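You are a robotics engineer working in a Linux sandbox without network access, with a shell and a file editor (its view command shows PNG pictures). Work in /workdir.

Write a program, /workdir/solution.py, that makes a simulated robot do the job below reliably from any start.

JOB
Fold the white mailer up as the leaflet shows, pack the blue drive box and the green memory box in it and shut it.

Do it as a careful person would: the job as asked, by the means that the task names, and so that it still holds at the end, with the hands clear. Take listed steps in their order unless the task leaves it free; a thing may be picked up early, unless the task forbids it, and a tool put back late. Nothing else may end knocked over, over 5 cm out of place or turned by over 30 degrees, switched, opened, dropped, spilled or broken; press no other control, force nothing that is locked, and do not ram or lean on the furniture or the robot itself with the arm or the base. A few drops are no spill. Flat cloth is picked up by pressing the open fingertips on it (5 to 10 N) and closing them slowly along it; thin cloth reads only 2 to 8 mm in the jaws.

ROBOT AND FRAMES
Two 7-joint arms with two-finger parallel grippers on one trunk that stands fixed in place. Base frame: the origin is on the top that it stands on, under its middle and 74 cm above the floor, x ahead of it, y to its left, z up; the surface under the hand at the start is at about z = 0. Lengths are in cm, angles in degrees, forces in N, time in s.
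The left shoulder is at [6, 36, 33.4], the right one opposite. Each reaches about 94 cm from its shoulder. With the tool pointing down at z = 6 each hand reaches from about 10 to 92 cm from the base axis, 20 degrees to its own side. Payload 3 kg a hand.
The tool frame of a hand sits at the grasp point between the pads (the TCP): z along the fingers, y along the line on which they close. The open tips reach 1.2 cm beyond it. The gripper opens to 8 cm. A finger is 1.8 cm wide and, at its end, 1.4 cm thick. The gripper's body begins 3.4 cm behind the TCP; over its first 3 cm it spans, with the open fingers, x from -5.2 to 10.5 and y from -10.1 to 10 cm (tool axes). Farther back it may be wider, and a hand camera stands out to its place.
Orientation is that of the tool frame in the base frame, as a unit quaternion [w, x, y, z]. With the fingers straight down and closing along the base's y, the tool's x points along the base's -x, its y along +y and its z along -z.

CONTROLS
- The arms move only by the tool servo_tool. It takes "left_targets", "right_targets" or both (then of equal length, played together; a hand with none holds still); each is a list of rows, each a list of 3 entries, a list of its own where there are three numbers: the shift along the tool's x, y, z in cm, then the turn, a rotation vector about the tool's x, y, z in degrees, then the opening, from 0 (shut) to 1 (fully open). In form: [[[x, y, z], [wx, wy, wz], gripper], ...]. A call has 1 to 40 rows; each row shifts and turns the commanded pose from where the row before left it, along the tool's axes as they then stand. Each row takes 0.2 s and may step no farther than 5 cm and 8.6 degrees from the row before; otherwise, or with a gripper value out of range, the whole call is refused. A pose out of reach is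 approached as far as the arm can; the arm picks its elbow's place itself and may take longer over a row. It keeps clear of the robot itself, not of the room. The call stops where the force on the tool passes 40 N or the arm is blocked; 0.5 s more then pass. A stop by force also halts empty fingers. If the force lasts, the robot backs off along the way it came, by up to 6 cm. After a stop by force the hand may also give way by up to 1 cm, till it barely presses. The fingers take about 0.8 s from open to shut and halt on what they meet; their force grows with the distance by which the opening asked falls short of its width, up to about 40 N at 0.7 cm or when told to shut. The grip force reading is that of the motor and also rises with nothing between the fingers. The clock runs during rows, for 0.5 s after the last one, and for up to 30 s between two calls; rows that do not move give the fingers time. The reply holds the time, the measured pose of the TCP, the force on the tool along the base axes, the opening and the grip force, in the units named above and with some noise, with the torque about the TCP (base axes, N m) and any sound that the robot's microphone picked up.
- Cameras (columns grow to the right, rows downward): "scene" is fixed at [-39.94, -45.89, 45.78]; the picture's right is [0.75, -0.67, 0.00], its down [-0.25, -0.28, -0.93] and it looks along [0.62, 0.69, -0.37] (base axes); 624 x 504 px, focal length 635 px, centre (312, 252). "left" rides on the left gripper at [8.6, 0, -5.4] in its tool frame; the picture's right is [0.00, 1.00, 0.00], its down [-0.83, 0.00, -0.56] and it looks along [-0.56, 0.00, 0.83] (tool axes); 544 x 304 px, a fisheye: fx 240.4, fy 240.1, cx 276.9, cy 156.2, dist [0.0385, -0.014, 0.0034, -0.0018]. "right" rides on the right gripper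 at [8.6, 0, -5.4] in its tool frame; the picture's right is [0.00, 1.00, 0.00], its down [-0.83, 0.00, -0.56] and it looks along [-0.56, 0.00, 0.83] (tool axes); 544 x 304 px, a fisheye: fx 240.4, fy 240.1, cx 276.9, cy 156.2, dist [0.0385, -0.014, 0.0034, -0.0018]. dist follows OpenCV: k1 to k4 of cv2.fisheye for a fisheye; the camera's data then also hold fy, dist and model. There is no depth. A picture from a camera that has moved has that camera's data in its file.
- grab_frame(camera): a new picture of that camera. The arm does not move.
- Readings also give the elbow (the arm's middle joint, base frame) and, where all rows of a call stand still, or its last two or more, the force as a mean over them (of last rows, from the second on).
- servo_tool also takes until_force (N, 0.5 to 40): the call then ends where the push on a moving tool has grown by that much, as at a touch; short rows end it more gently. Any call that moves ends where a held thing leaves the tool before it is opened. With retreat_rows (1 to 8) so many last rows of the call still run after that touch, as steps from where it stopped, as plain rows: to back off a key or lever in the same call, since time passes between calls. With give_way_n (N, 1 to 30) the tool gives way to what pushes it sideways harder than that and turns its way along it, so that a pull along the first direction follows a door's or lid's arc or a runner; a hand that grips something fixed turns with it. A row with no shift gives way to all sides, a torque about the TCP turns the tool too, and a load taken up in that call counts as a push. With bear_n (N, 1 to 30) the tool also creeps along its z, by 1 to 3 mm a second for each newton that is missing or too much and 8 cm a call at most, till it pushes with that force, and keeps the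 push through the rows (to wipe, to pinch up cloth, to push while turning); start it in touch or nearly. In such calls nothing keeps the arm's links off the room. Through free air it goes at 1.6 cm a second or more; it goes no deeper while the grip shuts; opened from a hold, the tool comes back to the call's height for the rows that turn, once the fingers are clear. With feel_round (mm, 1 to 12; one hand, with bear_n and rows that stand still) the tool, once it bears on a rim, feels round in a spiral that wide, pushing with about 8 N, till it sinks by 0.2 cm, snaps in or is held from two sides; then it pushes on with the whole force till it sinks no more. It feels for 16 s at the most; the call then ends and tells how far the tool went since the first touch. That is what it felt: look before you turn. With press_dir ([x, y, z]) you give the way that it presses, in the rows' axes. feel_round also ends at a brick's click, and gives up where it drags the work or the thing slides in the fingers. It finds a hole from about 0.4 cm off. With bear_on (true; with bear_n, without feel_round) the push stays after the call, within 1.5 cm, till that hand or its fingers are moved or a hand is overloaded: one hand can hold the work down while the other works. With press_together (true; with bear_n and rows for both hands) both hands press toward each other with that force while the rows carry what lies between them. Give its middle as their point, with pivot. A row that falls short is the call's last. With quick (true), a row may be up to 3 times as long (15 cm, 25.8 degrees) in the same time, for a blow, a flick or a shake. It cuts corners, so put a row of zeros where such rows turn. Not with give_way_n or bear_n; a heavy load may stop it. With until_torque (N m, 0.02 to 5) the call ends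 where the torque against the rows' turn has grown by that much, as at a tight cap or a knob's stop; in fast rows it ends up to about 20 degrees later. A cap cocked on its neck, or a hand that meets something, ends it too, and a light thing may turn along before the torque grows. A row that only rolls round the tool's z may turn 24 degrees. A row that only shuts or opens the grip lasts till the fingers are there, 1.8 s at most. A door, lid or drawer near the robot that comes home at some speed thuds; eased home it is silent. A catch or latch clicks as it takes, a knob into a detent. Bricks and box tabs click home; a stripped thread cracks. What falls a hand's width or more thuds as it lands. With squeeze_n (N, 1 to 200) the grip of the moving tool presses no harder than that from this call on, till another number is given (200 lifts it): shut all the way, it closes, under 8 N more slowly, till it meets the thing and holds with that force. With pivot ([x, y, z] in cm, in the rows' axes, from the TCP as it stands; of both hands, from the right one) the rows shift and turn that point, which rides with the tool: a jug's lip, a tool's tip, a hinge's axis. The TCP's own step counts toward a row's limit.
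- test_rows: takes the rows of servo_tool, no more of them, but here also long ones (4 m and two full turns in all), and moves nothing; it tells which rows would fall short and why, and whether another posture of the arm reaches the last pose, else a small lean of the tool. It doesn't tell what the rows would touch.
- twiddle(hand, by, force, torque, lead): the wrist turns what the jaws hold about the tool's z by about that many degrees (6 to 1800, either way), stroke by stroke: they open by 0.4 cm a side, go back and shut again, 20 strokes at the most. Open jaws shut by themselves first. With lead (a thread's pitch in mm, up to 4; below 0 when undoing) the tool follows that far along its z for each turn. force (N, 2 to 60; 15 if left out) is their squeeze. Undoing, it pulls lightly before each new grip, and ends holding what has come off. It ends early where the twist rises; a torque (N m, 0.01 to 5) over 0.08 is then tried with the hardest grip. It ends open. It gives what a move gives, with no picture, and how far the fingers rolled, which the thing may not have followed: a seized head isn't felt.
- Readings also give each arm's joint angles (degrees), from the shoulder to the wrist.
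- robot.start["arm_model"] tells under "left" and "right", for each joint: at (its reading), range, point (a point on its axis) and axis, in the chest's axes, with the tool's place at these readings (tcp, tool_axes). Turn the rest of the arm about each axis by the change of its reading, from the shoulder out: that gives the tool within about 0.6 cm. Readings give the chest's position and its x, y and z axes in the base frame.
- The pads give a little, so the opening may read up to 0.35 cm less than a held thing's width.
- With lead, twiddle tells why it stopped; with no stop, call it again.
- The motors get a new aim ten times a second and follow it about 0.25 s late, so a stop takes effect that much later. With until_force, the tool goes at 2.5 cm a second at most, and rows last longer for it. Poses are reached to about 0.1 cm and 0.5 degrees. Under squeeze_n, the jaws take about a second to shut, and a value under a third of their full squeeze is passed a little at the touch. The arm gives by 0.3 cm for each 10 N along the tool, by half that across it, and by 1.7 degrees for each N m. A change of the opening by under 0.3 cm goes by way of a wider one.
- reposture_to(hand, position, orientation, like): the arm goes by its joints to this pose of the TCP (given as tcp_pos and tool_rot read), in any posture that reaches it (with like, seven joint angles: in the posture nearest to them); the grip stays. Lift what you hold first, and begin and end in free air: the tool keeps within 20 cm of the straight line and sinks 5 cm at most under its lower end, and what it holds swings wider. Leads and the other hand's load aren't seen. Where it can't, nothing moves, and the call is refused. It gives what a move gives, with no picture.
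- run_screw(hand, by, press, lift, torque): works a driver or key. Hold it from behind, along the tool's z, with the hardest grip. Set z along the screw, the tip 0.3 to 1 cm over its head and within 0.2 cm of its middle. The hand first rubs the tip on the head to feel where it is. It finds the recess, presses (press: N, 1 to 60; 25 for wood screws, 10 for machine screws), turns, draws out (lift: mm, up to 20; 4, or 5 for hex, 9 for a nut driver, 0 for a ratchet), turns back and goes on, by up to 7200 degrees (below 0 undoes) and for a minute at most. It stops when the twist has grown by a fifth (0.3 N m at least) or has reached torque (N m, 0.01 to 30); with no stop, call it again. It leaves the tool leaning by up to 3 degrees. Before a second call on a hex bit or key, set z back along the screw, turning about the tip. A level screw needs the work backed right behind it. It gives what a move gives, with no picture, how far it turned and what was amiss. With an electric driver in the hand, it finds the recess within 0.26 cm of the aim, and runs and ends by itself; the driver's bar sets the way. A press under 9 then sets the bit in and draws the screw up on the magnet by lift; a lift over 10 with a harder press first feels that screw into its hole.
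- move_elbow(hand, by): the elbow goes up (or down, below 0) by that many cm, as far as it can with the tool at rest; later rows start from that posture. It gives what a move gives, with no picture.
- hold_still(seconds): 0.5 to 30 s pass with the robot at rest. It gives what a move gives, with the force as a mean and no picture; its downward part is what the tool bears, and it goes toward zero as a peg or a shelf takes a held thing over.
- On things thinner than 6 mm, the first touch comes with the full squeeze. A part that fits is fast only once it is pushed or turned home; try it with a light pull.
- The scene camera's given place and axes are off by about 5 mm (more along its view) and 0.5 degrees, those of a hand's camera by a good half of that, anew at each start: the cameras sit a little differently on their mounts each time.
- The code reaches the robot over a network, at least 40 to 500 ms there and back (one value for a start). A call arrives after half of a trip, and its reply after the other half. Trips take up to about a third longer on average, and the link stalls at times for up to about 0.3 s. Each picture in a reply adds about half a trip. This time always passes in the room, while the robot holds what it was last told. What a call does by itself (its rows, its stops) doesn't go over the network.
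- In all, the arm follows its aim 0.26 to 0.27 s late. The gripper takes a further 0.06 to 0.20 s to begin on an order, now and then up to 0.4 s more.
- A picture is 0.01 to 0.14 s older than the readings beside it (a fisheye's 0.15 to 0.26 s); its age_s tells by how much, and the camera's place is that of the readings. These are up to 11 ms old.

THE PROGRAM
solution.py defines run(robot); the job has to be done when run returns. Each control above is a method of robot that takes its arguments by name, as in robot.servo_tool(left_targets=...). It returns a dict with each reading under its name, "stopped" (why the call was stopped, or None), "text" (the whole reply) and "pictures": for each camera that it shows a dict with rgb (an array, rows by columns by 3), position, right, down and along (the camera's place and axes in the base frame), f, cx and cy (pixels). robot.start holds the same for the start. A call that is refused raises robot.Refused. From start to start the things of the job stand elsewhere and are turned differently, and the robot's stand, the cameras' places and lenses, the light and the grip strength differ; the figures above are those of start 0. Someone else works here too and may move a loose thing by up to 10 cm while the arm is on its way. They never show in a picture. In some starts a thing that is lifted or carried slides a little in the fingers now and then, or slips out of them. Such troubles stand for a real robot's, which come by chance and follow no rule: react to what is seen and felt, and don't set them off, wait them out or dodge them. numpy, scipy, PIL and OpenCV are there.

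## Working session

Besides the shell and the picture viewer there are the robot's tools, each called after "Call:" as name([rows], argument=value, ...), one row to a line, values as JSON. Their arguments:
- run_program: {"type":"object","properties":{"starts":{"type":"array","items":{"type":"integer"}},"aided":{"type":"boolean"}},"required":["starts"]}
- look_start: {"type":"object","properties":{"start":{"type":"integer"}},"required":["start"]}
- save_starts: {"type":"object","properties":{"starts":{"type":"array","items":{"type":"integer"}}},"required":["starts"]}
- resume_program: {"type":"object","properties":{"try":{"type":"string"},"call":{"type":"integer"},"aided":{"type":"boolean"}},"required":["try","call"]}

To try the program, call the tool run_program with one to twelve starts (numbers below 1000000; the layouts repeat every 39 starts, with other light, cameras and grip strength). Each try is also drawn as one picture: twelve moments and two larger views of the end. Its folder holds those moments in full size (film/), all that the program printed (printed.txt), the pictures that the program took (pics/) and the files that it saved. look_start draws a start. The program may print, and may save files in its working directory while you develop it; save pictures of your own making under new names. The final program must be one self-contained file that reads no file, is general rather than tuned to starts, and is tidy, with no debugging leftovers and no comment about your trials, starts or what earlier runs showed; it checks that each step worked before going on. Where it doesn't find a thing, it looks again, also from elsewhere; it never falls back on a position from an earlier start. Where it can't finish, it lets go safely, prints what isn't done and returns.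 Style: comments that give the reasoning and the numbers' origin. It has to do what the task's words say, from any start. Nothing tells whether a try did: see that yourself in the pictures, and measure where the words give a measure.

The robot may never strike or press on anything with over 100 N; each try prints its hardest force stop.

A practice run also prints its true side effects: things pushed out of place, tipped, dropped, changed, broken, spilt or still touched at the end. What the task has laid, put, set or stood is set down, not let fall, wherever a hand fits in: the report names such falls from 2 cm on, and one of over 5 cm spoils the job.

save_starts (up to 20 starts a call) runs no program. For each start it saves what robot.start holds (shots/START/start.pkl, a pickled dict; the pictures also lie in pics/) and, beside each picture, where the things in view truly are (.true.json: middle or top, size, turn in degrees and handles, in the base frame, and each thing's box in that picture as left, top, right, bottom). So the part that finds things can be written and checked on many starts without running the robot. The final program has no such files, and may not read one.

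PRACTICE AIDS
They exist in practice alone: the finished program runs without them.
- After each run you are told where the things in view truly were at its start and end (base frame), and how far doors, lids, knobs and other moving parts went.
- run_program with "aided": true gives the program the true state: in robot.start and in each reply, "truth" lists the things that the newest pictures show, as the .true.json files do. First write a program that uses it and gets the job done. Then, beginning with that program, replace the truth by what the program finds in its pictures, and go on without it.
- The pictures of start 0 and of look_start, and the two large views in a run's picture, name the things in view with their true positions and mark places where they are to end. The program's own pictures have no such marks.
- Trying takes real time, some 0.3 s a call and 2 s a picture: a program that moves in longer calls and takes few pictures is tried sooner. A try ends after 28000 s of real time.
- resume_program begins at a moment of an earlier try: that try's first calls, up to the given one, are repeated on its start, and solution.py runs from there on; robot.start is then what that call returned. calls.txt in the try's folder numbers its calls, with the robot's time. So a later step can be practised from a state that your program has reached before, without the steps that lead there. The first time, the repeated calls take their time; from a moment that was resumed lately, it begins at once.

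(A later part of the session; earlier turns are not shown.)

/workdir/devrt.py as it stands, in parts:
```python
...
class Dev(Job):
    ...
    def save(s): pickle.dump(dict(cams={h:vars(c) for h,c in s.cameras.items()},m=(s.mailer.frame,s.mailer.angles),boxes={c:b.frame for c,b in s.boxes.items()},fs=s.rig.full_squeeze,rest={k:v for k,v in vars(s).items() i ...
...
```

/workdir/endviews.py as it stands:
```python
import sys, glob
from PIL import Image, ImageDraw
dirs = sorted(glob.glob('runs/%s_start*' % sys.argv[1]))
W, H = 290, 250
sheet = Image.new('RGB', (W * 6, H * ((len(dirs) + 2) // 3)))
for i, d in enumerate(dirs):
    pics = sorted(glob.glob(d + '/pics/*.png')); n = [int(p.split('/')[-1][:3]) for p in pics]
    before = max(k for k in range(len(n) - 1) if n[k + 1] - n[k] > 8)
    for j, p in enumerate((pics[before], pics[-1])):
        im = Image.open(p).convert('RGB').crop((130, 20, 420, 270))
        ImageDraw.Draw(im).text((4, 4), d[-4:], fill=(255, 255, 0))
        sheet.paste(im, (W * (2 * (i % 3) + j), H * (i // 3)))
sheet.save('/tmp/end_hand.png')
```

Call:
run_program(starts=[1222,1250,1251,1253,1256,1261,1264,1265,1275,1277,1281,1283], aided=false)

```text
start 1222: the program ran to its end; ended at 1035 s after 354 calls; force stops 0; side effects: none; picture: runs/160_start1222/film.png
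truly, at the start (base frame, cm): white mailer middle [18.6, 12.8, 0.2], turned 102.0 degrees; blue drive box middle [16.1, -20.2, 0.8], turned 18.0 degrees; white mailer inside top [18.3, 12.7, 0.3], turned 102.0 degrees; green memory box middle [20.3, 54.6, 0.8], turned -77.0 degrees; white mailer left front ear middle [28.9, 3.8, 0.2], turned to -0.0 degrees (shut 90.0, open 0.0)
truly, at the end (base frame, cm): white mailer left wall top middle [23.8, -17.3, 6.1], turned to 84.6 degrees (shut 90.0, open 0.0); white mailer left outer wall middle [23.6, -17.6, 3.1], turned to 89.5 degrees (shut 90.0, open 0.0); white mailer left lid wing middle [24.1, -16.5, 3.9], turned to 90.4 degrees (shut 90.0, open 0.0); white mailer left inner wall middle [23.9, -17.0, 3.2], turned to 94.7 degrees (shut 90.0, open 0.0)
truly, parts that move: white mailer left front ear turns from 90 (shut) to 0 (open) degrees: -0 at the start, -0 to 143 on the way, 89.4 at the end; white mailer right front ear turns from 90 (shut) to 0 (open) degrees: -0 at the start, -0 to 142 on the way, 89.4 at the end; white mailer right inner wall turns from 90 (shut) to 0 (open) degrees: 0 at the start, 0 to 110 on the way, 90.2 at the end; white mailer right wall top turns from 90 (shut) to 0 (open) degrees: 0 at the start, 0 to 98.1 on the way, 89.1 at the end; white mailer right outer wall turns from 90 (shut) to 0 (open) degrees: -0 at the start, -0 to 90.4 on the way, 89.5 at the end; white mailer front wall turns from 90 (shut) to 0 (open) degrees: 0 at the start, -0.3 to 88.5 on the way, 83.9 at the end; white mailer back wall turns from 90 (shut) to 0 (open) degrees: -0 at the start, -0.1 to 91.3 on the way, 89.8 at the end; white mailer right back ear turns from 90 (shut) to 0 (open) degrees: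 0 at the start, 0 to 141.7 on the way, 89.5 at the end
Done: find the things
Done: fold the mailer
Done: pack the two boxes
Done: shut the mailer

start 1250: the program ran to its end; ended at 1145 s after 422 calls; force stops 5, the hardest at 40 N; side effects: none; picture: runs/160_start1250/film.png
truly, at the start (base frame, cm): white mailer middle [8.0, 16.6, 0.2], turned -52.0 degrees; blue drive box middle [24.2, 47.7, 0.8], turned 112.0 degrees; white mailer inside top [8.3, 16.8, 0.3], turned -52.0 degrees; green memory box middle [16.5, -11.6, 0.8], turned 101.0 degrees; mailer leaflet middle [45.6, 26.5, 13.3], turned -76.0 degrees; insulating tape middle [61.0, -16.0, 1.0], turned -90.0 degrees; white mailer tuck flap middle [27.3, 31.5, 0.2], turned to -0.0 degrees (shut 90.0, open 0.0); white mailer lid middle [21.1, 26.7, 0.2], turned to -0.0 degrees (shut 90.0, open 0.0); white mailer left lid wing middle [15.1, 34.5, 0.2], turned to 0.0 degrees (shut 90.0, open 0.0); white mailer right lid wing middle [27.2, 19.0, 0.2], turned to 0.0 degrees (shut 90.0, open 0.0); mug middle [58.0, -30.0, 4.8], turned -50.0 degrees; white mailer back wall middle [14.6, 21.7, 0.2], turned to -0.0 degrees (shut 90.0, open 0.0); white mailer left back ear middle [7.8, 30.2, 0.2], turned to 0.0 degrees (shut 90.0, open 0.0); white mailer right back ear middle [21.2, 13.0, 0.2], turned to 0.0 degrees (shut 90.0, open 0.0)
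truly, at the end (base frame, cm): white mailer middle [24.1, -10.1, 0.2], turned 102.0 degrees; mailer leaflet middle [45.6, 26.5, 13.3], turned -76.0 degrees; white mailer left wall top middle [26.0, -18.4, 6.1], turned to 88.6 degrees (shut 90.0, open 0.0); white mailer left outer wall middle [26.1, -18.7, 3.1], turned to 89.5 degrees (shut 90.0, open 0.0); white mailer left lid wing middle [25.8, -17.5, 3.8], turned to 92.8 degrees (shut 90.0, open 0.0); white mailer left inner wall middle [25.9, -18.0, 3.2], turned to 90.7 degrees (shut 90.0, open 0.0); mug middle [58.0, -30.0, 4.8], turned -50.0 degrees
truly, parts that move: white mailer tuck flap turns from 90 (shut) to 0 (open) degrees: -0 at the start, -0 to 101.6 on the way, 89.5 at the end; white mailer lid turns from 90 (shut) to 0 (open) degrees: -0 at the start, -1.5 to 89.7 on the way, 89.7 at the end; white mailer left lid wing turns from 90 (shut) to 0 (open) degrees: 0 at the start, -0.3 to 161.2 on the way, 92.8 at the end; white mailer right lid wing turns from 90 (shut) to 0 (open) degrees: 0 at the start, 0 to 160.8 on the way, 92.4 at the end; white mailer back wall turns from 90 (shut) to 0 (open) degrees: -0 at the start, -0 to 91.3 on the way, 91.3 at the end; white mailer left back ear turns from 90 (shut) to 0 (open) degrees: 0 at the start, 0 to 143 on the way, 89.5 at the end; white mailer right back ear turns from 90 (shut) to 0 (open) degrees: 0 at the start, 0 to 145.4 on the way, 89.5 at the end; white mailer right outer wall turns from 90 (shut) to 0 (open) degrees: -0 at the start, -0 to 90.4 on the way, 89.5 at the end
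Done: find the things
setting the green box aside: the box is not in the jaws
Done: fold the mailer
Done: pack the two boxes
Done: shut the mailer

start 1251: the program ran to its end; ended at 951 s after 329 calls; force stops 0; side effects: none; picture: runs/160_start1251/film.png
truly, at the start (base frame, cm): white mailer middle [13.5, -18.7, 0.2], turned -68.0 degrees; blue drive box middle [15.6, 10.7, 0.8], turned -64.0 degrees; white mailer inside top [13.8, -18.6, 0.3], turned -68.0 degrees; green memory box middle [22.6, -54.1, 0.8], turned -149.0 degrees; mailer leaflet middle [56.3, -14.2, 13.3], turned -97.0 degrees; white mailer tuck flap middle [36.1, -9.8, 0.2], turned to -0.0 degrees (shut 90.0, open 0.0); white mailer lid middle [28.9, -12.6, 0.2], turned to -0.0 degrees (shut 90.0, open 0.0); white mailer left lid wing middle [25.3, -3.5, 0.2], turned to 0.0 degrees (shut 90.0, open 0.0); white mailer right lid wing middle [32.5, -21.8, 0.2], turned to 0.0 degrees (shut 90.0, open 0.0); white mailer back wall middle [21.3, -15.6, 0.2], turned to -0.0 degrees (shut 90.0, open 0.0); white mailer left back ear middle [17.1, -5.6, 0.2], turned to 0.0 degrees (shut 90.0, open 0.0); white mailer right back ear middle [25.1, -25.8, 0.2], turned to 0.0 degrees (shut 90.0, open 0.0)
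truly, at the end (base frame, cm): white mailer left wall top middle [23.5, -17.3, 6.1], turned to 85.9 degrees (shut 90.0, open 0.0); white mailer left lid wing middle [23.9, -16.6, 3.9], turned to 89.2 degrees (shut 90.0, open 0.0); white mailer left outer wall middle [23.4, -17.5, 3.1], turned to 89.5 degrees (shut 90.0, open 0.0); white mailer left inner wall middle [23.7, -16.9, 3.2], turned to 93.4 degrees (shut 90.0, open 0.0)
truly, parts that move: white mailer tuck flap turns from 90 (shut) to 0 (open) degrees: -0 at the start, -0 to 99.9 on the way, 90.3 at the end; white mailer lid turns from 90 (shut) to 0 (open) degrees: -0 at the start, -1.6 to 88.7 on the way, 88.7 at the end; white mailer left lid wing turns from 90 (shut) to 0 (open) degrees: 0 at the start, -0.7 to 154.9 on the way, 89.2 at the end; white mailer right lid wing turns from 90 (shut) to 0 (open) degrees: 0 at the start, 0 to 156.3 on the way, 89.9 at the end; white mailer back wall turns from 90 (shut) to 0 (open) degrees: -0 at the start, -0 to 91.3 on the way, 91.2 at the end; white mailer left back ear turns from 90 (shut) to 0 (open) degrees: 0 at the start, 0 to 144.3 on the way, 89.5 at the end; white mailer right back ear turns from 90 (shut) to 0 (open) degrees: 0 at the start, 0 to 144.8 on the way, 89.5 at the end; white mailer right inner wall turns from 90 (shut) to 0 (open) degrees: 0 at the start, 0 to 110.3 on the way, 90.4 at the end
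Done: find the things
Done: fold the mailer
packing the green box: the box is not in the jaws
Done: pack the two boxes
Done: shut the mailer

start 1253: the program ran to its end; ended at 1097 s after 397 calls; force stops 0; side effects: none; picture: runs/160_start1253/film.png
truly, at the start (base frame, cm): white mailer middle [13.9, -13.8, 0.2], turned -97.0 degrees; blue drive box middle [13.0, 21.9, 0.8], turned 15.0 degrees; white mailer inside top [14.3, -13.8, 0.3], turned -97.0 degrees; green memory box middle [28.5, -46.8, 0.8], turned -138.0 degrees; mailer leaflet middle [50.7, -22.5, 13.3], turned -93.0 degrees; white mailer tuck flap middle [38.1, -16.7, 0.2], turned to -0.0 degrees (shut 90.0, open 0.0); white mailer left lid wing middle [31.6, -6.0, 0.2], turned to 0.0 degrees (shut 90.0, open 0.0); white mailer lid middle [30.4, -15.7, 0.2], turned to -0.0 degrees (shut 90.0, open 0.0); white mailer left back ear middle [23.4, -4.0, 0.2], turned to 0.0 degrees (shut 90.0, open 0.0); white mailer right lid wing middle [29.3, -25.5, 0.2], turned to 0.0 degrees (shut 90.0, open 0.0); white mailer back wall middle [22.2, -14.8, 0.2], turned to -0.0 degrees (shut 90.0, open 0.0)
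truly, at the end (base frame, cm): white mailer middle [27.8, -9.7, 0.2], turned 61.0 degrees; mailer leaflet middle [50.7, -22.5, 13.3], turned -93.0 degrees; white mailer left wall top middle [23.6, -17.2, 6.1], turned to 84.6 degrees (shut 90.0, open 0.0); white mailer left lid wing middle [24.1, -16.4, 4.0], turned to 90.7 degrees (shut 90.0, open 0.0); white mailer left outer wall middle [23.5, -17.5, 3.1], turned to 89.5 degrees (shut 90.0, open 0.0); white mailer left inner wall middle [23.8, -16.8, 3.2], turned to 94.7 degrees (shut 90.0, open 0.0)
truly, parts that move: white mailer tuck flap turns from 90 (shut) to 0 (open) degrees: -0 at the start, -0 to 100.3 on the way, 90.7 at the end; white mailer left lid wing turns from 90 (shut) to 0 (open) degrees: 0 at the start, 0 to 157.9 on the way, 90.7 at the end; white mailer lid turns from 90 (shut) to 0 (open) degrees: -0 at the start, -1.5 to 88.2 on the way, 88.2 at the end; white mailer left back ear turns from 90 (shut) to 0 (open) degrees: 0 at the start, 0 to 142.5 on the way, 89.5 at the end; white mailer right lid wing turns from 90 (shut) to 0 (open) degrees: 0 at the start, 0 to 157 on the way, 90.3 at the end; white mailer back wall turns from 90 (shut) to 0 (open) degrees: -0 at the start, -0 to 91.3 on the way, 91.3 at the end; white mailer right back ear turns from 90 (shut) to 0 (open) degrees: 0 at the start, 0 to 143.2 on the way, 89.5 at the end; white mailer right inner wall turns from 90 (shut) to 0 (open) degrees: 0 at the start, 0 to 108.4 on the way, 91 at the end
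Done: find the things
setting the blue box aside: the left hand met nothing where it should
Done: fold the mailer
Done: pack the two boxes
Done: shut the mailer

start 1256: the program ran to its end; ended at 1083 s after 388 calls; force stops 0; side effects: none; picture: runs/160_start1256/film.png
truly, at the start (base frame, cm): white mailer middle [8.9, -17.5, 0.2], turned -74.0 degrees; blue drive box middle [20.0, 11.1, 0.8], turned -78.0 degrees; white mailer inside top [9.3, -17.3, 0.3], turned -74.0 degrees; green memory box middle [34.5, -42.1, 0.8], turned -82.0 degrees; mailer leaflet middle [48.9, -5.1, 13.3], turned -70.0 degrees; mug middle [63.0, -65.0, 4.8], turned -50.0 degrees; white mailer tuck flap middle [32.3, -10.9, 0.2], turned to -0.0 degrees (shut 90.0, open 0.0); insulating tape middle [66.0, -51.0, 1.0], turned -90.0 degrees; white mailer right inner wall middle [13.8, -35.1, 0.2], turned to 0.0 degrees (shut 90.0, open 0.0); white mailer right lid wing middle [27.5, -22.4, 0.2], turned to 0.0 degrees (shut 90.0, open 0.0); white mailer lid middle [24.8, -13.0, 0.2], turned to -0.0 degrees (shut 90.0, open 0.0); white mailer right wall top middle [13.0, -32.0, 0.2], turned to 0.0 degrees (shut 90.0, open 0.0); white mailer right back ear middle [19.7, -25.7, 0.2], turned to 0.0 degrees (shut 90.0, open 0.0); white mailer left lid wing middle [22.2, -3.5, 0.2], turned to 0.0 degrees (shut 90.0, open 0.0)
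truly, at the end (base frame, cm): white mailer middle [24.0, -10.1, 0.2], turned 104.0 degrees; white mailer left wall top middle [26.0, -18.4, 6.1], turned to 84.7 degrees (shut 90.0, open 0.0); white mailer left outer wall middle [26.0, -18.7, 3.1], turned to 89.5 degrees (shut 90.0, open 0.0); white mailer left lid wing middle [25.7, -17.5, 3.9], turned to 93.3 degrees (shut 90.0, open 0.0); white mailer left inner wall middle [25.9, -18.0, 3.2], turned to 94.6 degrees (shut 90.0, open 0.0)
truly, parts that move: white mailer tuck flap turns from 90 (shut) to 0 (open) degrees: -0 at the start, -1.3 to 100.5 on the way, 89.8 at the end; white mailer right inner wall turns from 90 (shut) to 0 (open) degrees: 0 at the start, 0 to 109.7 on the way, 94.4 at the end; white mailer right lid wing turns from 90 (shut) to 0 (open) degrees: 0 at the start, -0.5 to 166 on the way, 95.1 at the end; white mailer lid turns from 90 (shut) to 0 (open) degrees: -0 at the start, -2.9 to 89.2 on the way, 89.2 at the end; white mailer right wall top turns from 90 (shut) to 0 (open) degrees: 0 at the start, 0 to 97.5 on the way, 84.8 at the end; white mailer right back ear turns from 90 (shut) to 0 (open) degrees: 0 at the start, 0 to 143.5 on the way, 89.5 at the end; white mailer left lid wing turns from 90 (shut) to 0 (open) degrees: 0 at the start, -0.2 to 162.3 on the way, 93.3 at the end; white mailer right outer wall turns from 90 (shut) to 0 (open) degrees: -0 at the start, -0 to 90.4 on the way, 89.5 at the end
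Done: find the things
Done: fold the mailer
Done: pack the two boxes
Done: shut the mailer

start 1261: the program ran to its end; ended at 992 s after 345 calls; force stops 1, the hardest at 40 N; side effects: none; picture: runs/160_start1261/film.png
truly, at the start (base frame, cm): white mailer middle [18.6, 12.8, 0.2], turned 102.0 degrees; blue drive box middle [16.1, -20.2, 0.8], turned 18.0 degrees; white mailer inside top [18.2, 12.7, 0.3], turned 102.0 degrees; green memory box middle [20.3, 54.6, 0.8], turned -77.0 degrees; white mailer left front ear middle [28.9, 3.9, 0.2], turned to -0.0 degrees (shut 90.0, open 0.0); white mailer front wall middle [26.8, 14.5, 0.2], turned to 0.0 degrees (shut 90.0, open 0.0); white mailer left outer wall middle [21.0, 1.3, 0.2], turned to -0.0 degrees (shut 90.0, open 0.0); white mailer left wall top middle [21.7, -2.0, 0.2], turned to 0.0 degrees (shut 90.0, open 0.0); white mailer left inner wall middle [22.4, -5.1, 0.2], turned to 0.0 degrees (shut 90.0, open 0.0); white mailer right front ear middle [24.5, 25.1, 0.2], turned to -0.0 degrees (shut 90.0, open 0.0); white mailer left back ear middle [12.8, 0.5, 0.2], turned to 0.0 degrees (shut 90.0, open 0.0)
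truly, at the end (base frame, cm): white mailer left wall top middle [23.9, -17.1, 6.1], turned to 84.8 degrees (shut 90.0, open 0.0); white mailer left lid wing middle [24.3, -16.4, 3.9], turned to 89.0 degrees (shut 90.0, open 0.0); white mailer left outer wall middle [23.8, -17.3, 3.1], turned to 89.5 degrees (shut 90.0, open 0.0); white mailer left inner wall middle [24.1, -16.7, 3.2], turned to 94.5 degrees (shut 90.0, open 0.0)
truly, parts that move: white mailer left front ear turns from 90 (shut) to 0 (open) degrees: -0 at the start, -0 to 145.4 on the way, 89.4 at the end; white mailer front wall turns from 90 (shut) to 0 (open) degrees: 0 at the start, -0.1 to 89 on the way, 83.9 at the end; white mailer left outer wall turns from 90 (shut) to 0 (open) degrees: -0 at the start, -0.1 to 90.4 on the way, 89.5 at the end; white mailer left wall top turns from 90 (shut) to 0 (open) degrees: 0 at the start, -0.7 to 90.4 on the way, 84.8 at the end; white mailer left inner wall turns from 90 (shut) to 0 (open) degrees: 0 at the start, 0 to 111 on the way, 94.5 at the end; white mailer right front ear turns from 90 (shut) to 0 (open) degrees: -0 at the start, -0 to 144 on the way, 89.4 at the end; white mailer left back ear turns from 90 (shut) to 0 (open) degrees: 0 at the start, 0 to 144.1 on the way, 89.5 at the end; white mailer right inner wall turns from 90 (shut) to 0 (open) degrees: 0 at the start, -0.1 to 102.4 on the way, 89.8 at the end
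Done: find the things
Done: fold the mailer
Done: pack the two boxes
Done: shut the mailer

start 1264: the program ran to its end; ended at 1055 s after 342 calls; force stops 1, the hardest at 40 N; side effects: none; picture: runs/160_start1264/film.png
truly, at the start (base frame, cm): white mailer middle [24.2, 13.2, 0.2], turned 97.0 degrees; blue drive box middle [2.8, -14.7, 0.8], turned 14.0 degrees; white mailer inside top [23.8, 13.1, 0.3], turned 97.0 degrees; green memory box middle [25.7, 47.5, 0.8], turned 68.0 degrees; white mailer left front ear middle [33.6, 3.3, 0.2], turned to -0.0 degrees (shut 90.0, open 0.0); white mailer front wall middle [32.5, 14.1, 0.2], turned to 0.0 degrees (shut 90.0, open 0.0); white mailer right front ear middle [31.1, 24.9, 0.2], turned to -0.0 degrees (shut 90.0, open 0.0); white mailer left outer wall middle [25.6, 1.4, 0.2], turned to -0.0 degrees (shut 90.0, open 0.0); white mailer left wall top middle [26.0, -1.8, 0.2], turned to 0.0 degrees (shut 90.0, open 0.0); white mailer left inner wall middle [26.4, -5.0, 0.2], turned to 0.0 degrees (shut 90.0, open 0.0)
truly, at the end (base frame, cm): white mailer left wall top middle [23.5, -17.3, 6.1], turned to 82.9 degrees (shut 90.0, open 0.0); white mailer left outer wall middle [23.4, -17.5, 3.1], turned to 89.6 degrees (shut 90.0, open 0.0); white mailer left lid wing middle [23.9, -16.4, 3.7], turned to 92.7 degrees (shut 90.0, open 0.0); white mailer left inner wall middle [23.7, -16.9, 3.2], turned to 96.3 degrees (shut 90.0, open 0.0)
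truly, parts that move: white mailer left front ear turns from 90 (shut) to 0 (open) degrees: -0 at the start, -0 to 144.5 on the way, 89.4 at the end; white mailer front wall turns from 90 (shut) to 0 (open) degrees: 0 at the start, -0.4 to 87.4 on the way, 83.9 at the end; white mailer right front ear turns from 90 (shut) to 0 (open) degrees: -0 at the start, -0 to 145.3 on the way, 89.4 at the end; white mailer left outer wall turns from 90 (shut) to 0 (open) degrees: -0 at the start, -0.1 to 90.3 on the way, 89.6 at the end; white mailer left wall top turns from 90 (shut) to 0 (open) degrees: 0 at the start, -0.8 to 89.7 on the way, 82.9 at the end; white mailer left inner wall turns from 90 (shut) to 0 (open) degrees: 0 at the start, 0 to 110 on the way, 96.3 at the end; white mailer right inner wall turns from 90 (shut) to 0 (open) degrees: 0 at the start, 0 to 111.5 on the way, 90.8 at the end; white mailer right wall top turns from 90 (shut) to 0 (open) degrees: 0 at the start, 0 to 97.6 on the way, 88.5 at the end
Done: find the things
Done: fold the mailer
Done: pack the two boxes
Done: shut the mailer

start 1265: the program ran to its end; ended at 997 s after 334 calls; force stops 0; side effects: none; picture: runs/160_start1265/film.png
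truly, at the start (base frame, cm): white mailer middle [21.9, -21.2, 0.2], turned 51.0 degrees; blue drive box middle [22.5, -57.5, 0.8], turned -62.0 degrees; white mailer inside top [21.6, -21.0, 0.3], turned 51.0 degrees; green memory box middle [9.3, 19.6, 0.8], turned 156.0 degrees; white mailer right front ear middle [35.1, -17.9, 0.2], turned to -0.0 degrees (shut 90.0, open 0.0); white mailer right inner wall middle [33.4, -6.9, 0.2], turned to 0.0 degrees (shut 90.0, open 0.0); white mailer right wall top middle [31.4, -9.4, 0.2], turned to 0.0 degrees (shut 90.0, open 0.0); white mailer right outer wall middle [29.3, -12.0, 0.2], turned to -0.0 degrees (shut 90.0, open 0.0)
truly, at the end (base frame, cm): white mailer left wall top middle [23.6, -17.3, 6.1], turned to 86.1 degrees (shut 90.0, open 0.0); white mailer left front ear middle [26.5, -19.0, 3.2], turned to 89.4 degrees (shut 90.0, open 0.0); white mailer left outer wall middle [23.4, -17.6, 3.1], turned to 89.5 degrees (shut 90.0, open 0.0); white mailer left lid wing middle [23.5, -16.3, 3.9], turned to 90.6 degrees (shut 90.0, open 0.0); white mailer left inner wall middle [23.8, -17.0, 3.2], turned to 93.2 degrees (shut 90.0, open 0.0)
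truly, parts that move: white mailer right front ear turns from 90 (shut) to 0 (open) degrees: -0 at the start, -0 to 142.8 on the way, 89.4 at the end; white mailer right inner wall turns from 90 (shut) to 0 (open) degrees: 0 at the start, 0 to 103.7 on the way, 89.6 at the end; white mailer right wall top turns from 90 (shut) to 0 (open) degrees: 0 at the start, 0 to 98.1 on the way, 89.7 at the end; white mailer right outer wall turns from 90 (shut) to 0 (open) degrees: -0 at the start, -0 to 90.5 on the way, 89.5 at the end; white mailer left front ear turns from 90 (shut) to 0 (open) degrees: -0 at the start, -0 to 144.8 on the way, 89.4 at the end; white mailer front wall turns from 90 (shut) to 0 (open) degrees: 0 at the start, -0.1 to 87.7 on the way, 84.1 at the end; white mailer left outer wall turns from 90 (shut) to 0 (open) degrees: -0 at the start, -0 to 90.4 on the way, 89.5 at the end; white mailer left wall top turns from 90 (shut) to 0 (open) degrees: 0 at the start, -0.8 to 90.7 on the way, 86.1 at the end
Done: find the things
Done: fold the mailer
Done: pack the two boxes
Done: shut the mailer

start 1275: the program ran to its end; ended at 1029 s after 353 calls; force stops 0; side effects: none; picture: runs/160_start1275/film.png
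truly, at the start (base frame, cm): white mailer middle [12.0, -19.3, 0.2], turned -108.0 degrees; blue drive box middle [13.7, 16.4, 0.8], turned -154.0 degrees; white mailer inside top [12.4, -19.4, 0.3], turned -108.0 degrees; green memory box middle [23.8, -55.3, 0.8], turned -173.0 degrees; mailer leaflet middle [51.4, -12.2, 13.3], turned -75.0 degrees; white mailer left lid wing middle [30.8, -15.0, 0.2], turned to 0.0 degrees (shut 90.0, open 0.0); white mailer tuck flap middle [35.2, -26.7, 0.2], turned to -0.0 degrees (shut 90.0, open 0.0); white mailer left back ear middle [23.2, -11.4, 0.2], turned to 0.0 degrees (shut 90.0, open 0.0); white mailer lid middle [27.8, -24.3, 0.2], turned to -0.0 degrees (shut 90.0, open 0.0); white mailer left inner wall middle [17.6, -1.8, 0.2], turned to 0.0 degrees (shut 90.0, open 0.0); white mailer back wall middle [20.0, -21.8, 0.2], turned to -0.0 degrees (shut 90.0, open 0.0); white mailer left wall top middle [16.7, -4.9, 0.2], turned to 0.0 degrees (shut 90.0, open 0.0); white mailer left outer wall middle [15.6, -8.0, 0.2], turned to -0.0 degrees (shut 90.0, open 0.0); white mailer right lid wing middle [24.8, -33.7, 0.2], turned to 0.0 degrees (shut 90.0, open 0.0)
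truly, at the end (base frame, cm): white mailer left wall top middle [26.1, -18.2, 6.1], turned to 88.9 degrees (shut 90.0, open 0.0); white mailer left outer wall middle [26.2, -18.5, 3.1], turned to 89.5 degrees (shut 90.0, open 0.0); white mailer left lid wing middle [25.9, -17.2, 4.0], turned to 94.1 degrees (shut 90.0, open 0.0); white mailer left inner wall middle [26.0, -17.8, 3.2], turned to 90.4 degrees (shut 90.0, open 0.0)
truly, parts that move: white mailer left lid wing turns from 90 (shut) to 0 (open) degrees: 0 at the start, 0 to 163.3 on the way, 94.1 at the end; white mailer tuck flap turns from 90 (shut) to 0 (open) degrees: -0 at the start, -0 to 101.7 on the way, 90.7 at the end; white mailer left back ear turns from 90 (shut) to 0 (open) degrees: 0 at the start, 0 to 143 on the way, 89.5 at the end; white mailer lid turns from 90 (shut) to 0 (open) degrees: -0 at the start, -1.5 to 88.2 on the way, 88.1 at the end; white mailer left inner wall turns from 90 (shut) to 0 (open) degrees: 0 at the start, 0 to 109.7 on the way, 90.4 at the end; white mailer back wall turns from 90 (shut) to 0 (open) degrees: -0 at the start, -0 to 91.3 on the way, 91.3 at the end; white mailer left wall top turns from 90 (shut) to 0 (open) degrees: 0 at the start, -0.8 to 90.1 on the way, 88.9 at the end; white mailer left outer wall turns from 90 (shut) to 0 (open) degrees: -0 at the start, -0.1 to 90.4 on the way, 89.5 at the end
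Done: find the things
Done: fold the mailer
Done: pack the two boxes
Done: shut the mailer

start 1277: the program ran to its end; ended at 992 s after 356 calls; force stops 0; side effects: none; picture: runs/160_start1277/film.png
truly, at the start (base frame, cm): white mailer middle [9.7, -16.1, 0.2], turned -79.0 degrees; blue drive box middle [17.4, 19.1, 0.8], turned -117.0 degrees; white mailer inside top [10.1, -16.1, 0.3], turned -79.0 degrees; green memory box middle [22.6, -54.3, 0.8], turned -19.0 degrees; mailer leaflet middle [58.1, -11.0, 13.3], turned -81.0 degrees; white mailer tuck flap middle [33.6, -11.3, 0.2], turned to -0.0 degrees (shut 90.0, open 0.0); white mailer lid middle [26.0, -12.9, 0.2], turned to -0.0 degrees (shut 90.0, open 0.0)
truly, at the end (base frame, cm): white mailer left wall top middle [23.7, -17.2, 6.1], turned to 87.2 degrees (shut 90.0, open 0.0); white mailer left outer wall middle [23.5, -17.5, 3.1], turned to 89.5 degrees (shut 90.0, open 0.0); white mailer left lid wing middle [23.7, -16.3, 3.9], turned to 88.9 degrees (shut 90.0, open 0.0); white mailer left inner wall middle [23.9, -16.9, 3.2], turned to 92.1 degrees (shut 90.0, open 0.0)
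truly, parts that move: white mailer tuck flap turns from 90 (shut) to 0 (open) degrees: -0 at the start, -0.3 to 99.8 on the way, 85.9 at the end; white mailer lid turns from 90 (shut) to 0 (open) degrees: -0 at the start, -1.7 to 92.7 on the way, 92.7 at the end; white mailer right inner wall turns from 90 (shut) to 0 (open) degrees: 0 at the start, 0 to 108.2 on the way, 89.8 at the end; white mailer right lid wing turns from 90 (shut) to 0 (open) degrees: 0 at the start, 0 to 156.4 on the way, 90 at the end; white mailer right back ear turns from 90 (shut) to 0 (open) degrees: 0 at the start, 0 to 144.9 on the way, 89.4 at the end; white mailer right wall top turns from 90 (shut) to 0 (open) degrees: 0 at the start, 0 to 98 on the way, 89.5 at the end; white mailer right outer wall turns from 90 (shut) to 0 (open) degrees: -0 at the start, -0 to 90.5 on the way, 89.5 at the end; white mailer left lid wing turns from 90 (shut) to 0 (open) degrees: 0 at the start, -1.1 to 152.2 on the way, 88.9 at the end
Done: find the things
setting the green box aside: stopped in row 7 (right hand): the held thing left the tool; the commanded pose is now the measured one
Done: fold the mailer
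Done: pack the two boxes
Done: shut the mailer

start 1281: the program ran to its end; ended at 1066 s after 354 calls; force stops 0; side effects: none; picture: runs/160_start1281/film.png
truly, at the start (base frame, cm): white mailer middle [20.1, 21.7, 0.2], turned 70.0 degrees; blue drive box middle [15.2, -12.5, 0.8], turned -164.0 degrees; white mailer inside top [19.7, 21.8, 0.3], turned 70.0 degrees; green memory box middle [24.4, 50.9, 0.8], turned -91.0 degrees; white mailer front wall middle [27.9, 18.9, 0.2], turned to 0.0 degrees (shut 90.0, open 0.0); white mailer right front ear middle [31.5, 29.1, 0.2], turned to -0.0 degrees (shut 90.0, open 0.0); white mailer left front ear middle [24.1, 8.7, 0.2], turned to -0.0 degrees (shut 90.0, open 0.0)
truly, at the end (base frame, cm): white mailer left wall top middle [23.7, -17.4, 6.1], turned to 86.6 degrees (shut 90.0, open 0.0); white mailer left outer wall middle [23.6, -17.6, 3.1], turned to 89.5 degrees (shut 90.0, open 0.0); white mailer left inner wall middle [23.9, -17.0, 3.2], turned to 92.7 degrees (shut 90.0, open 0.0); white mailer left lid wing middle [23.6, -16.2, 3.8], turned to 92.7 degrees (shut 90.0, open 0.0)
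truly, parts that move: white mailer front wall turns from 90 (shut) to 0 (open) degrees: 0 at the start, -0.1 to 87.6 on the way, 84.2 at the end; white mailer right front ear turns from 90 (shut) to 0 (open) degrees: -0 at the start, -0 to 143.6 on the way, 89.4 at the end; white mailer left front ear turns from 90 (shut) to 0 (open) degrees: -0 at the start, -0 to 142 on the way, 89.4 at the end; white mailer right inner wall turns from 90 (shut) to 0 (open) degrees: 0 at the start, 0 to 107.4 on the way, 89.3 at the end; white mailer right wall top turns from 90 (shut) to 0 (open) degrees: 0 at the start, 0 to 98.1 on the way, 90 at the end; white mailer right outer wall turns from 90 (shut) to 0 (open) degrees: -0 at the start, -0 to 90.4 on the way, 89.5 at the end; white mailer right back ear turns from 90 (shut) to 0 (open) degrees: 0 at the start, 0 to 143 on the way, 89.4 at the end; white mailer left outer wall turns from 90 (shut) to 0 (open) degrees: -0 at the start, -0.1 to 90 on the way, 89.5 at the end
Done: find the things
Done: fold the mailer
Done: pack the two boxes
Done: shut the mailer

start 1283: the program ran to its end; ended at 1049 s after 373 calls; force stops 0; side effects: none; picture: runs/160_start1283/film.png
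truly, at the start (base frame, cm): white mailer middle [9.6, -17.6, 0.2], turned -77.0 degrees; blue drive box middle [22.2, 11.6, 0.8], turned -131.0 degrees; white mailer inside top [10.0, -17.5, 0.3], turned -77.0 degrees; green memory box middle [27.1, -41.7, 0.8], turned 152.0 degrees; mailer leaflet middle [53.3, -13.8, 13.3], turned -104.0 degrees; white mailer tuck flap middle [33.3, -12.0, 0.2], turned to -0.0 degrees (shut 90.0, open 0.0); white mailer lid middle [25.7, -13.8, 0.2], turned to -0.0 degrees (shut 90.0, open 0.0); white mailer right lid wing middle [28.1, -23.4, 0.2], turned to 0.0 degrees (shut 90.0, open 0.0)
truly, at the end (base frame, cm): white mailer left wall top middle [23.3, -17.3, 6.1], turned to 84.8 degrees (shut 90.0, open 0.0); white mailer left outer wall middle [23.1, -17.6, 3.1], turned to 89.5 degrees (shut 90.0, open 0.0); white mailer left inner wall middle [23.5, -17.0, 3.2], turned to 94.5 degrees (shut 90.0, open 0.0); white mailer left lid wing middle [23.1, -16.3, 3.8], turned to 89.1 degrees (shut 90.0, open 0.0)
truly, parts that move: white mailer tuck flap turns from 90 (shut) to 0 (open) degrees: -0 at the start, -0 to 100 on the way, 81.9 at the end; white mailer lid turns from 90 (shut) to 0 (open) degrees: -0 at the start, -1.5 to 96.5 on the way, 96.4 at the end; white mailer right lid wing turns from 90 (shut) to 0 (open) degrees: 0 at the start, 0 to 165.2 on the way, 94.9 at the end; white mailer right inner wall turns from 90 (shut) to 0 (open) degrees: 0 at the start, 0 to 109.3 on the way, 89.9 at the end; white mailer right back ear turns from 90 (shut) to 0 (open) degrees: 0 at the start, 0 to 142.9 on the way, 89.4 at the end; white mailer right wall top turns from 90 (shut) to 0 (open) degrees: 0 at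 the start, 0 to 98 on the way, 89.4 at the end; white mailer right outer wall turns from 90 (shut) to 0 (open) degrees: -0 at the start, -0 to 90.5 on the way, 89.5 at the end; white mailer left lid wing turns from 90 (shut) to 0 (open) degrees: 0 at the start, -0.6 to 155.3 on the way, 89.1 at the end
Done: find the things
setting the blue box aside: the box is not in the jaws
Done: fold the mailer
Done: pack the two boxes
Done: shut the mailer
```

```bash
cd /workdir && python3 endviews.py 160
```

```text
(no output)
```

View /tmp/end_hand.png

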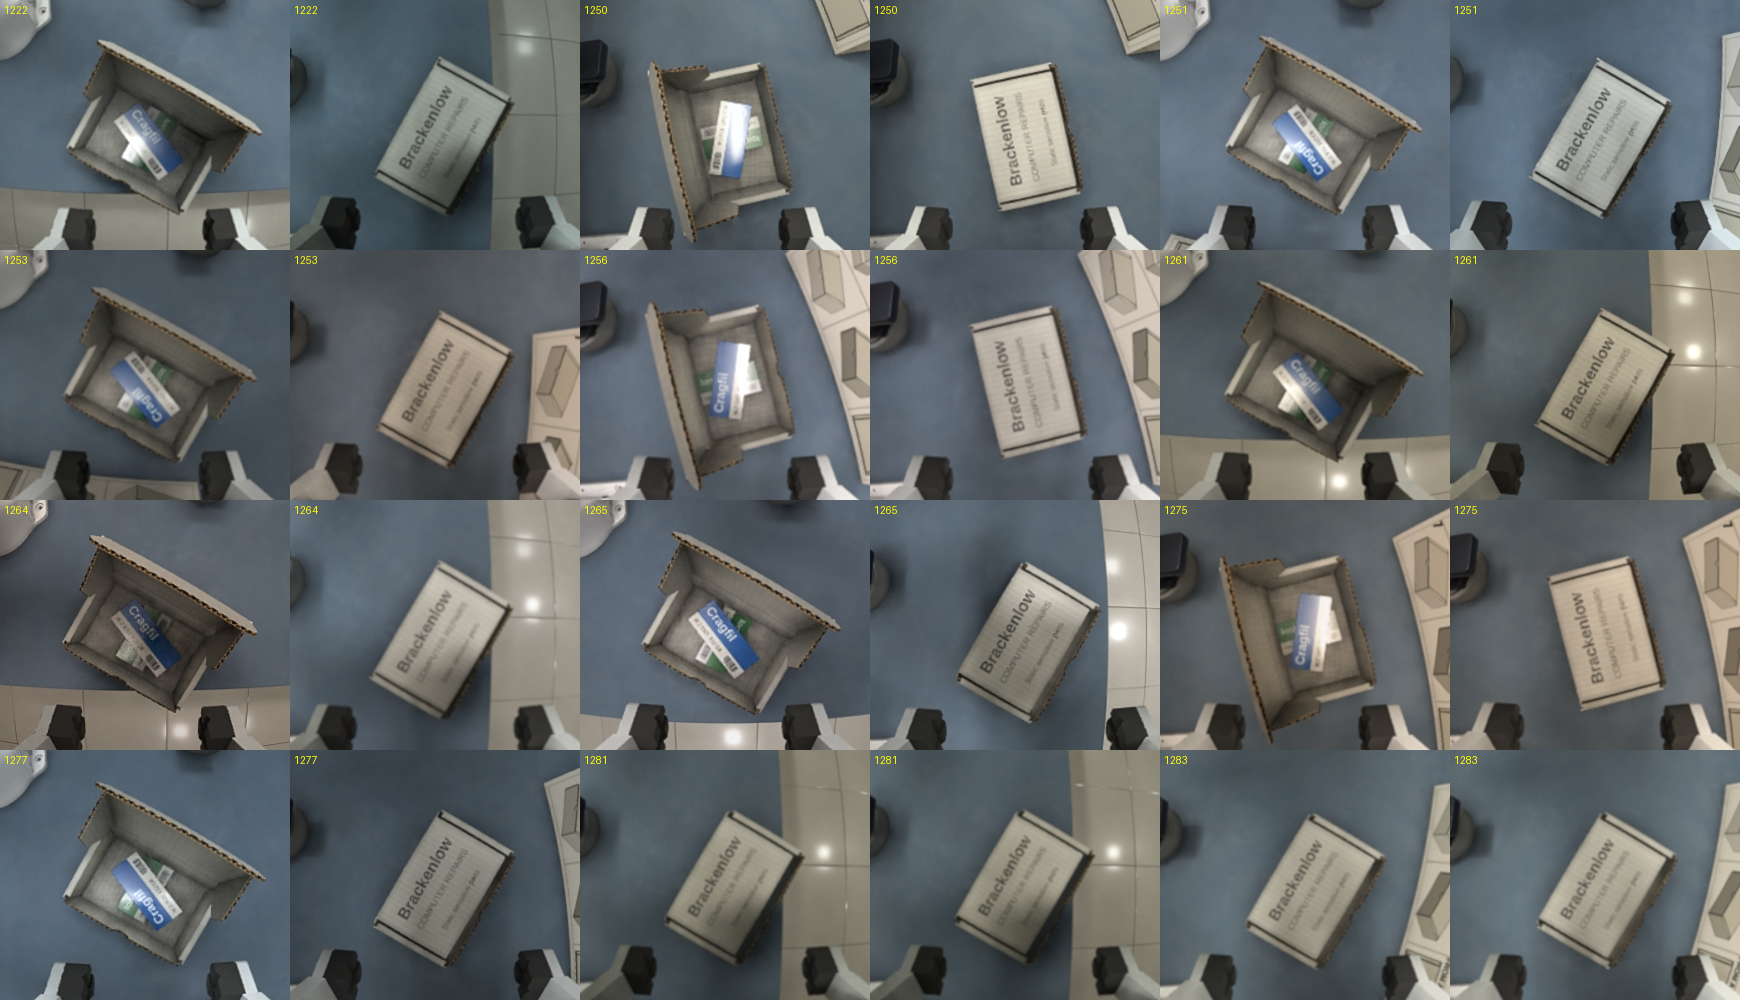

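```bash
cd /workdir && cmp solution.py good5.py && echo same && wc -l solution.py && ls runs/160_start1281/pics | tail -12 && ls runs/160_start1283/pics | tail -12 && cat endviews.py
```

```text
same
2194 solution.py
353_left.json
353_left.png
366_right.json
366_right.png
382_left.json
382_left.png
384_left.json
384_left.png
400_left.json
400_left.png
402_left.json
402_left.png
379_left.json
379_left.png
392_right.json
392_right.png
409_left.json
409_left.png
411_left.json
411_left.png
426_left.json
426_left.png
428_left.json
428_left.png
import sys, glob
from PIL import Image, ImageDraw
dirs = sorted(glob.glob('runs/%s_start*' % sys.argv[1]))
W, H = 290, 250
sheet = Image.new('RGB', (W * 6, H * ((len(dirs) + 2) // 3)))
for i, d in enumerate(dirs):
    pics = sorted(glob.glob(d + '/pics/*.png')); n = [int(p.split('/')[-1][:3]) for p in pics]
    before = max(k for k in range(len(n) - 1) if n[k + 1] - n[k] > 8)
    for j, p in enumerate((pics[before], pics[-1])):
        im = Image.open(p).convert('RGB').crop((130, 20, 420, 270))
        ImageDraw.Draw(im).text((4, 4), d[-4:], fill=(255, 255, 0))
        sheet.paste(im, (W * (2 * (i % 3) + j), H * (i // 3)))
sheet.save('/tmp/end_hand.png')
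```

```bash
cd /workdir && for s in 1281 1283; do echo == $s; tail -30 runs/160_start$s/printed.txt; ls runs/160_start$s; done; grep -n -i -E "open\(|imwrite|pickle|truth|np\.load|np\.save" solution.py
```

```text
== 1281
Done: find the things
Done: fold the mailer
Done: pack the two boxes
Done: shut the mailer
calls.txt
film
film.png
pics
printed.txt
solution.py
== 1283
Done: find the things
setting the blue box aside: the box is not in the jaws
Done: fold the mailer
Done: pack the two boxes
Done: shut the mailer
calls.txt
film
film.png
pics
printed.txt
solution.py
```

```bash
cd /workdir && python3 - <<'E'
import glob
from PIL import Image, ImageDraw
sheet = Image.new('RGB',(544*3,304*2))
for r,s in enumerate((1281,1283)):
    pics = sorted(glob.glob('runs/160_start%d/pics/*.png'%s))
    for c,p in enumerate((pics[-6],pics[-5],pics[-1])):
        im=Image.open(p).convert('RGB'); ImageDraw.Draw(im).text((4,4),'%d %s'%(s,p.split('/')[-1]),fill=(255,255,0))
        sheet.paste(im,(544*c,304*r))
sheet.save('/tmp/chk.png')
E
```

```text
(no output)
```

View /tmp/chk.png

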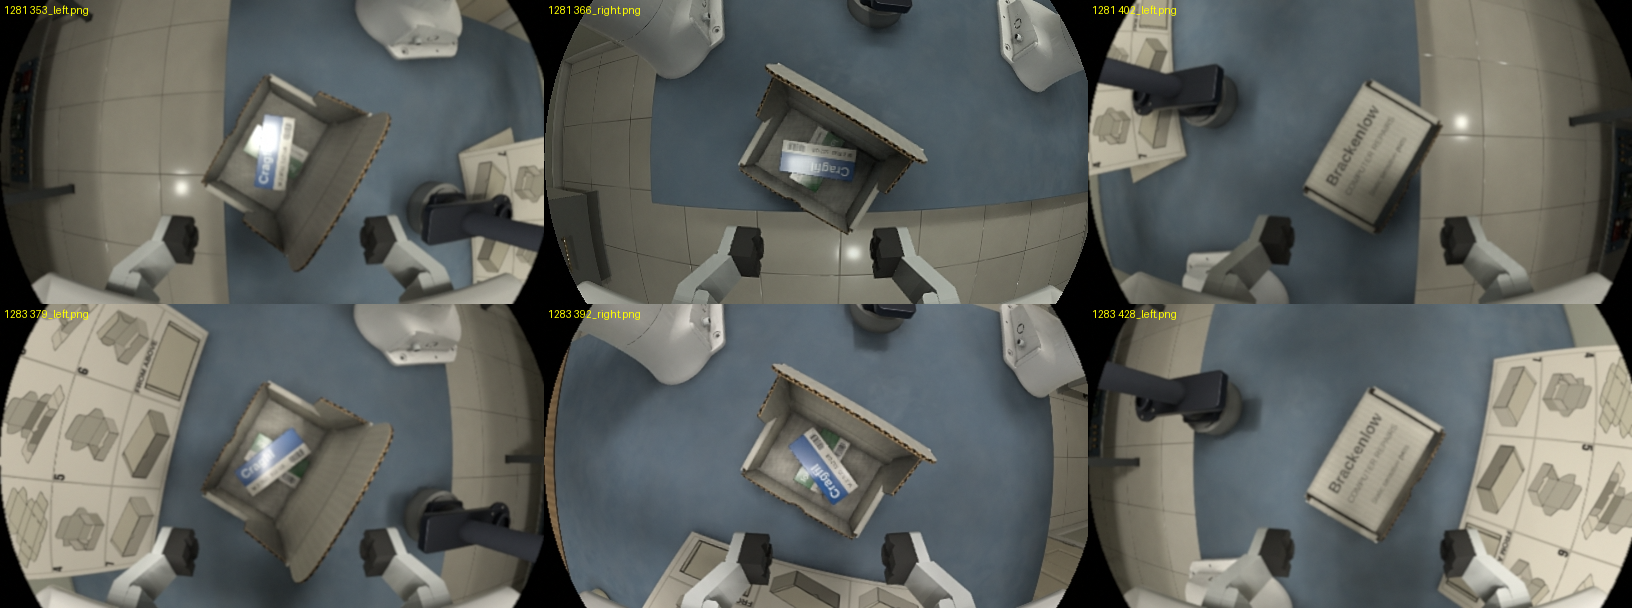

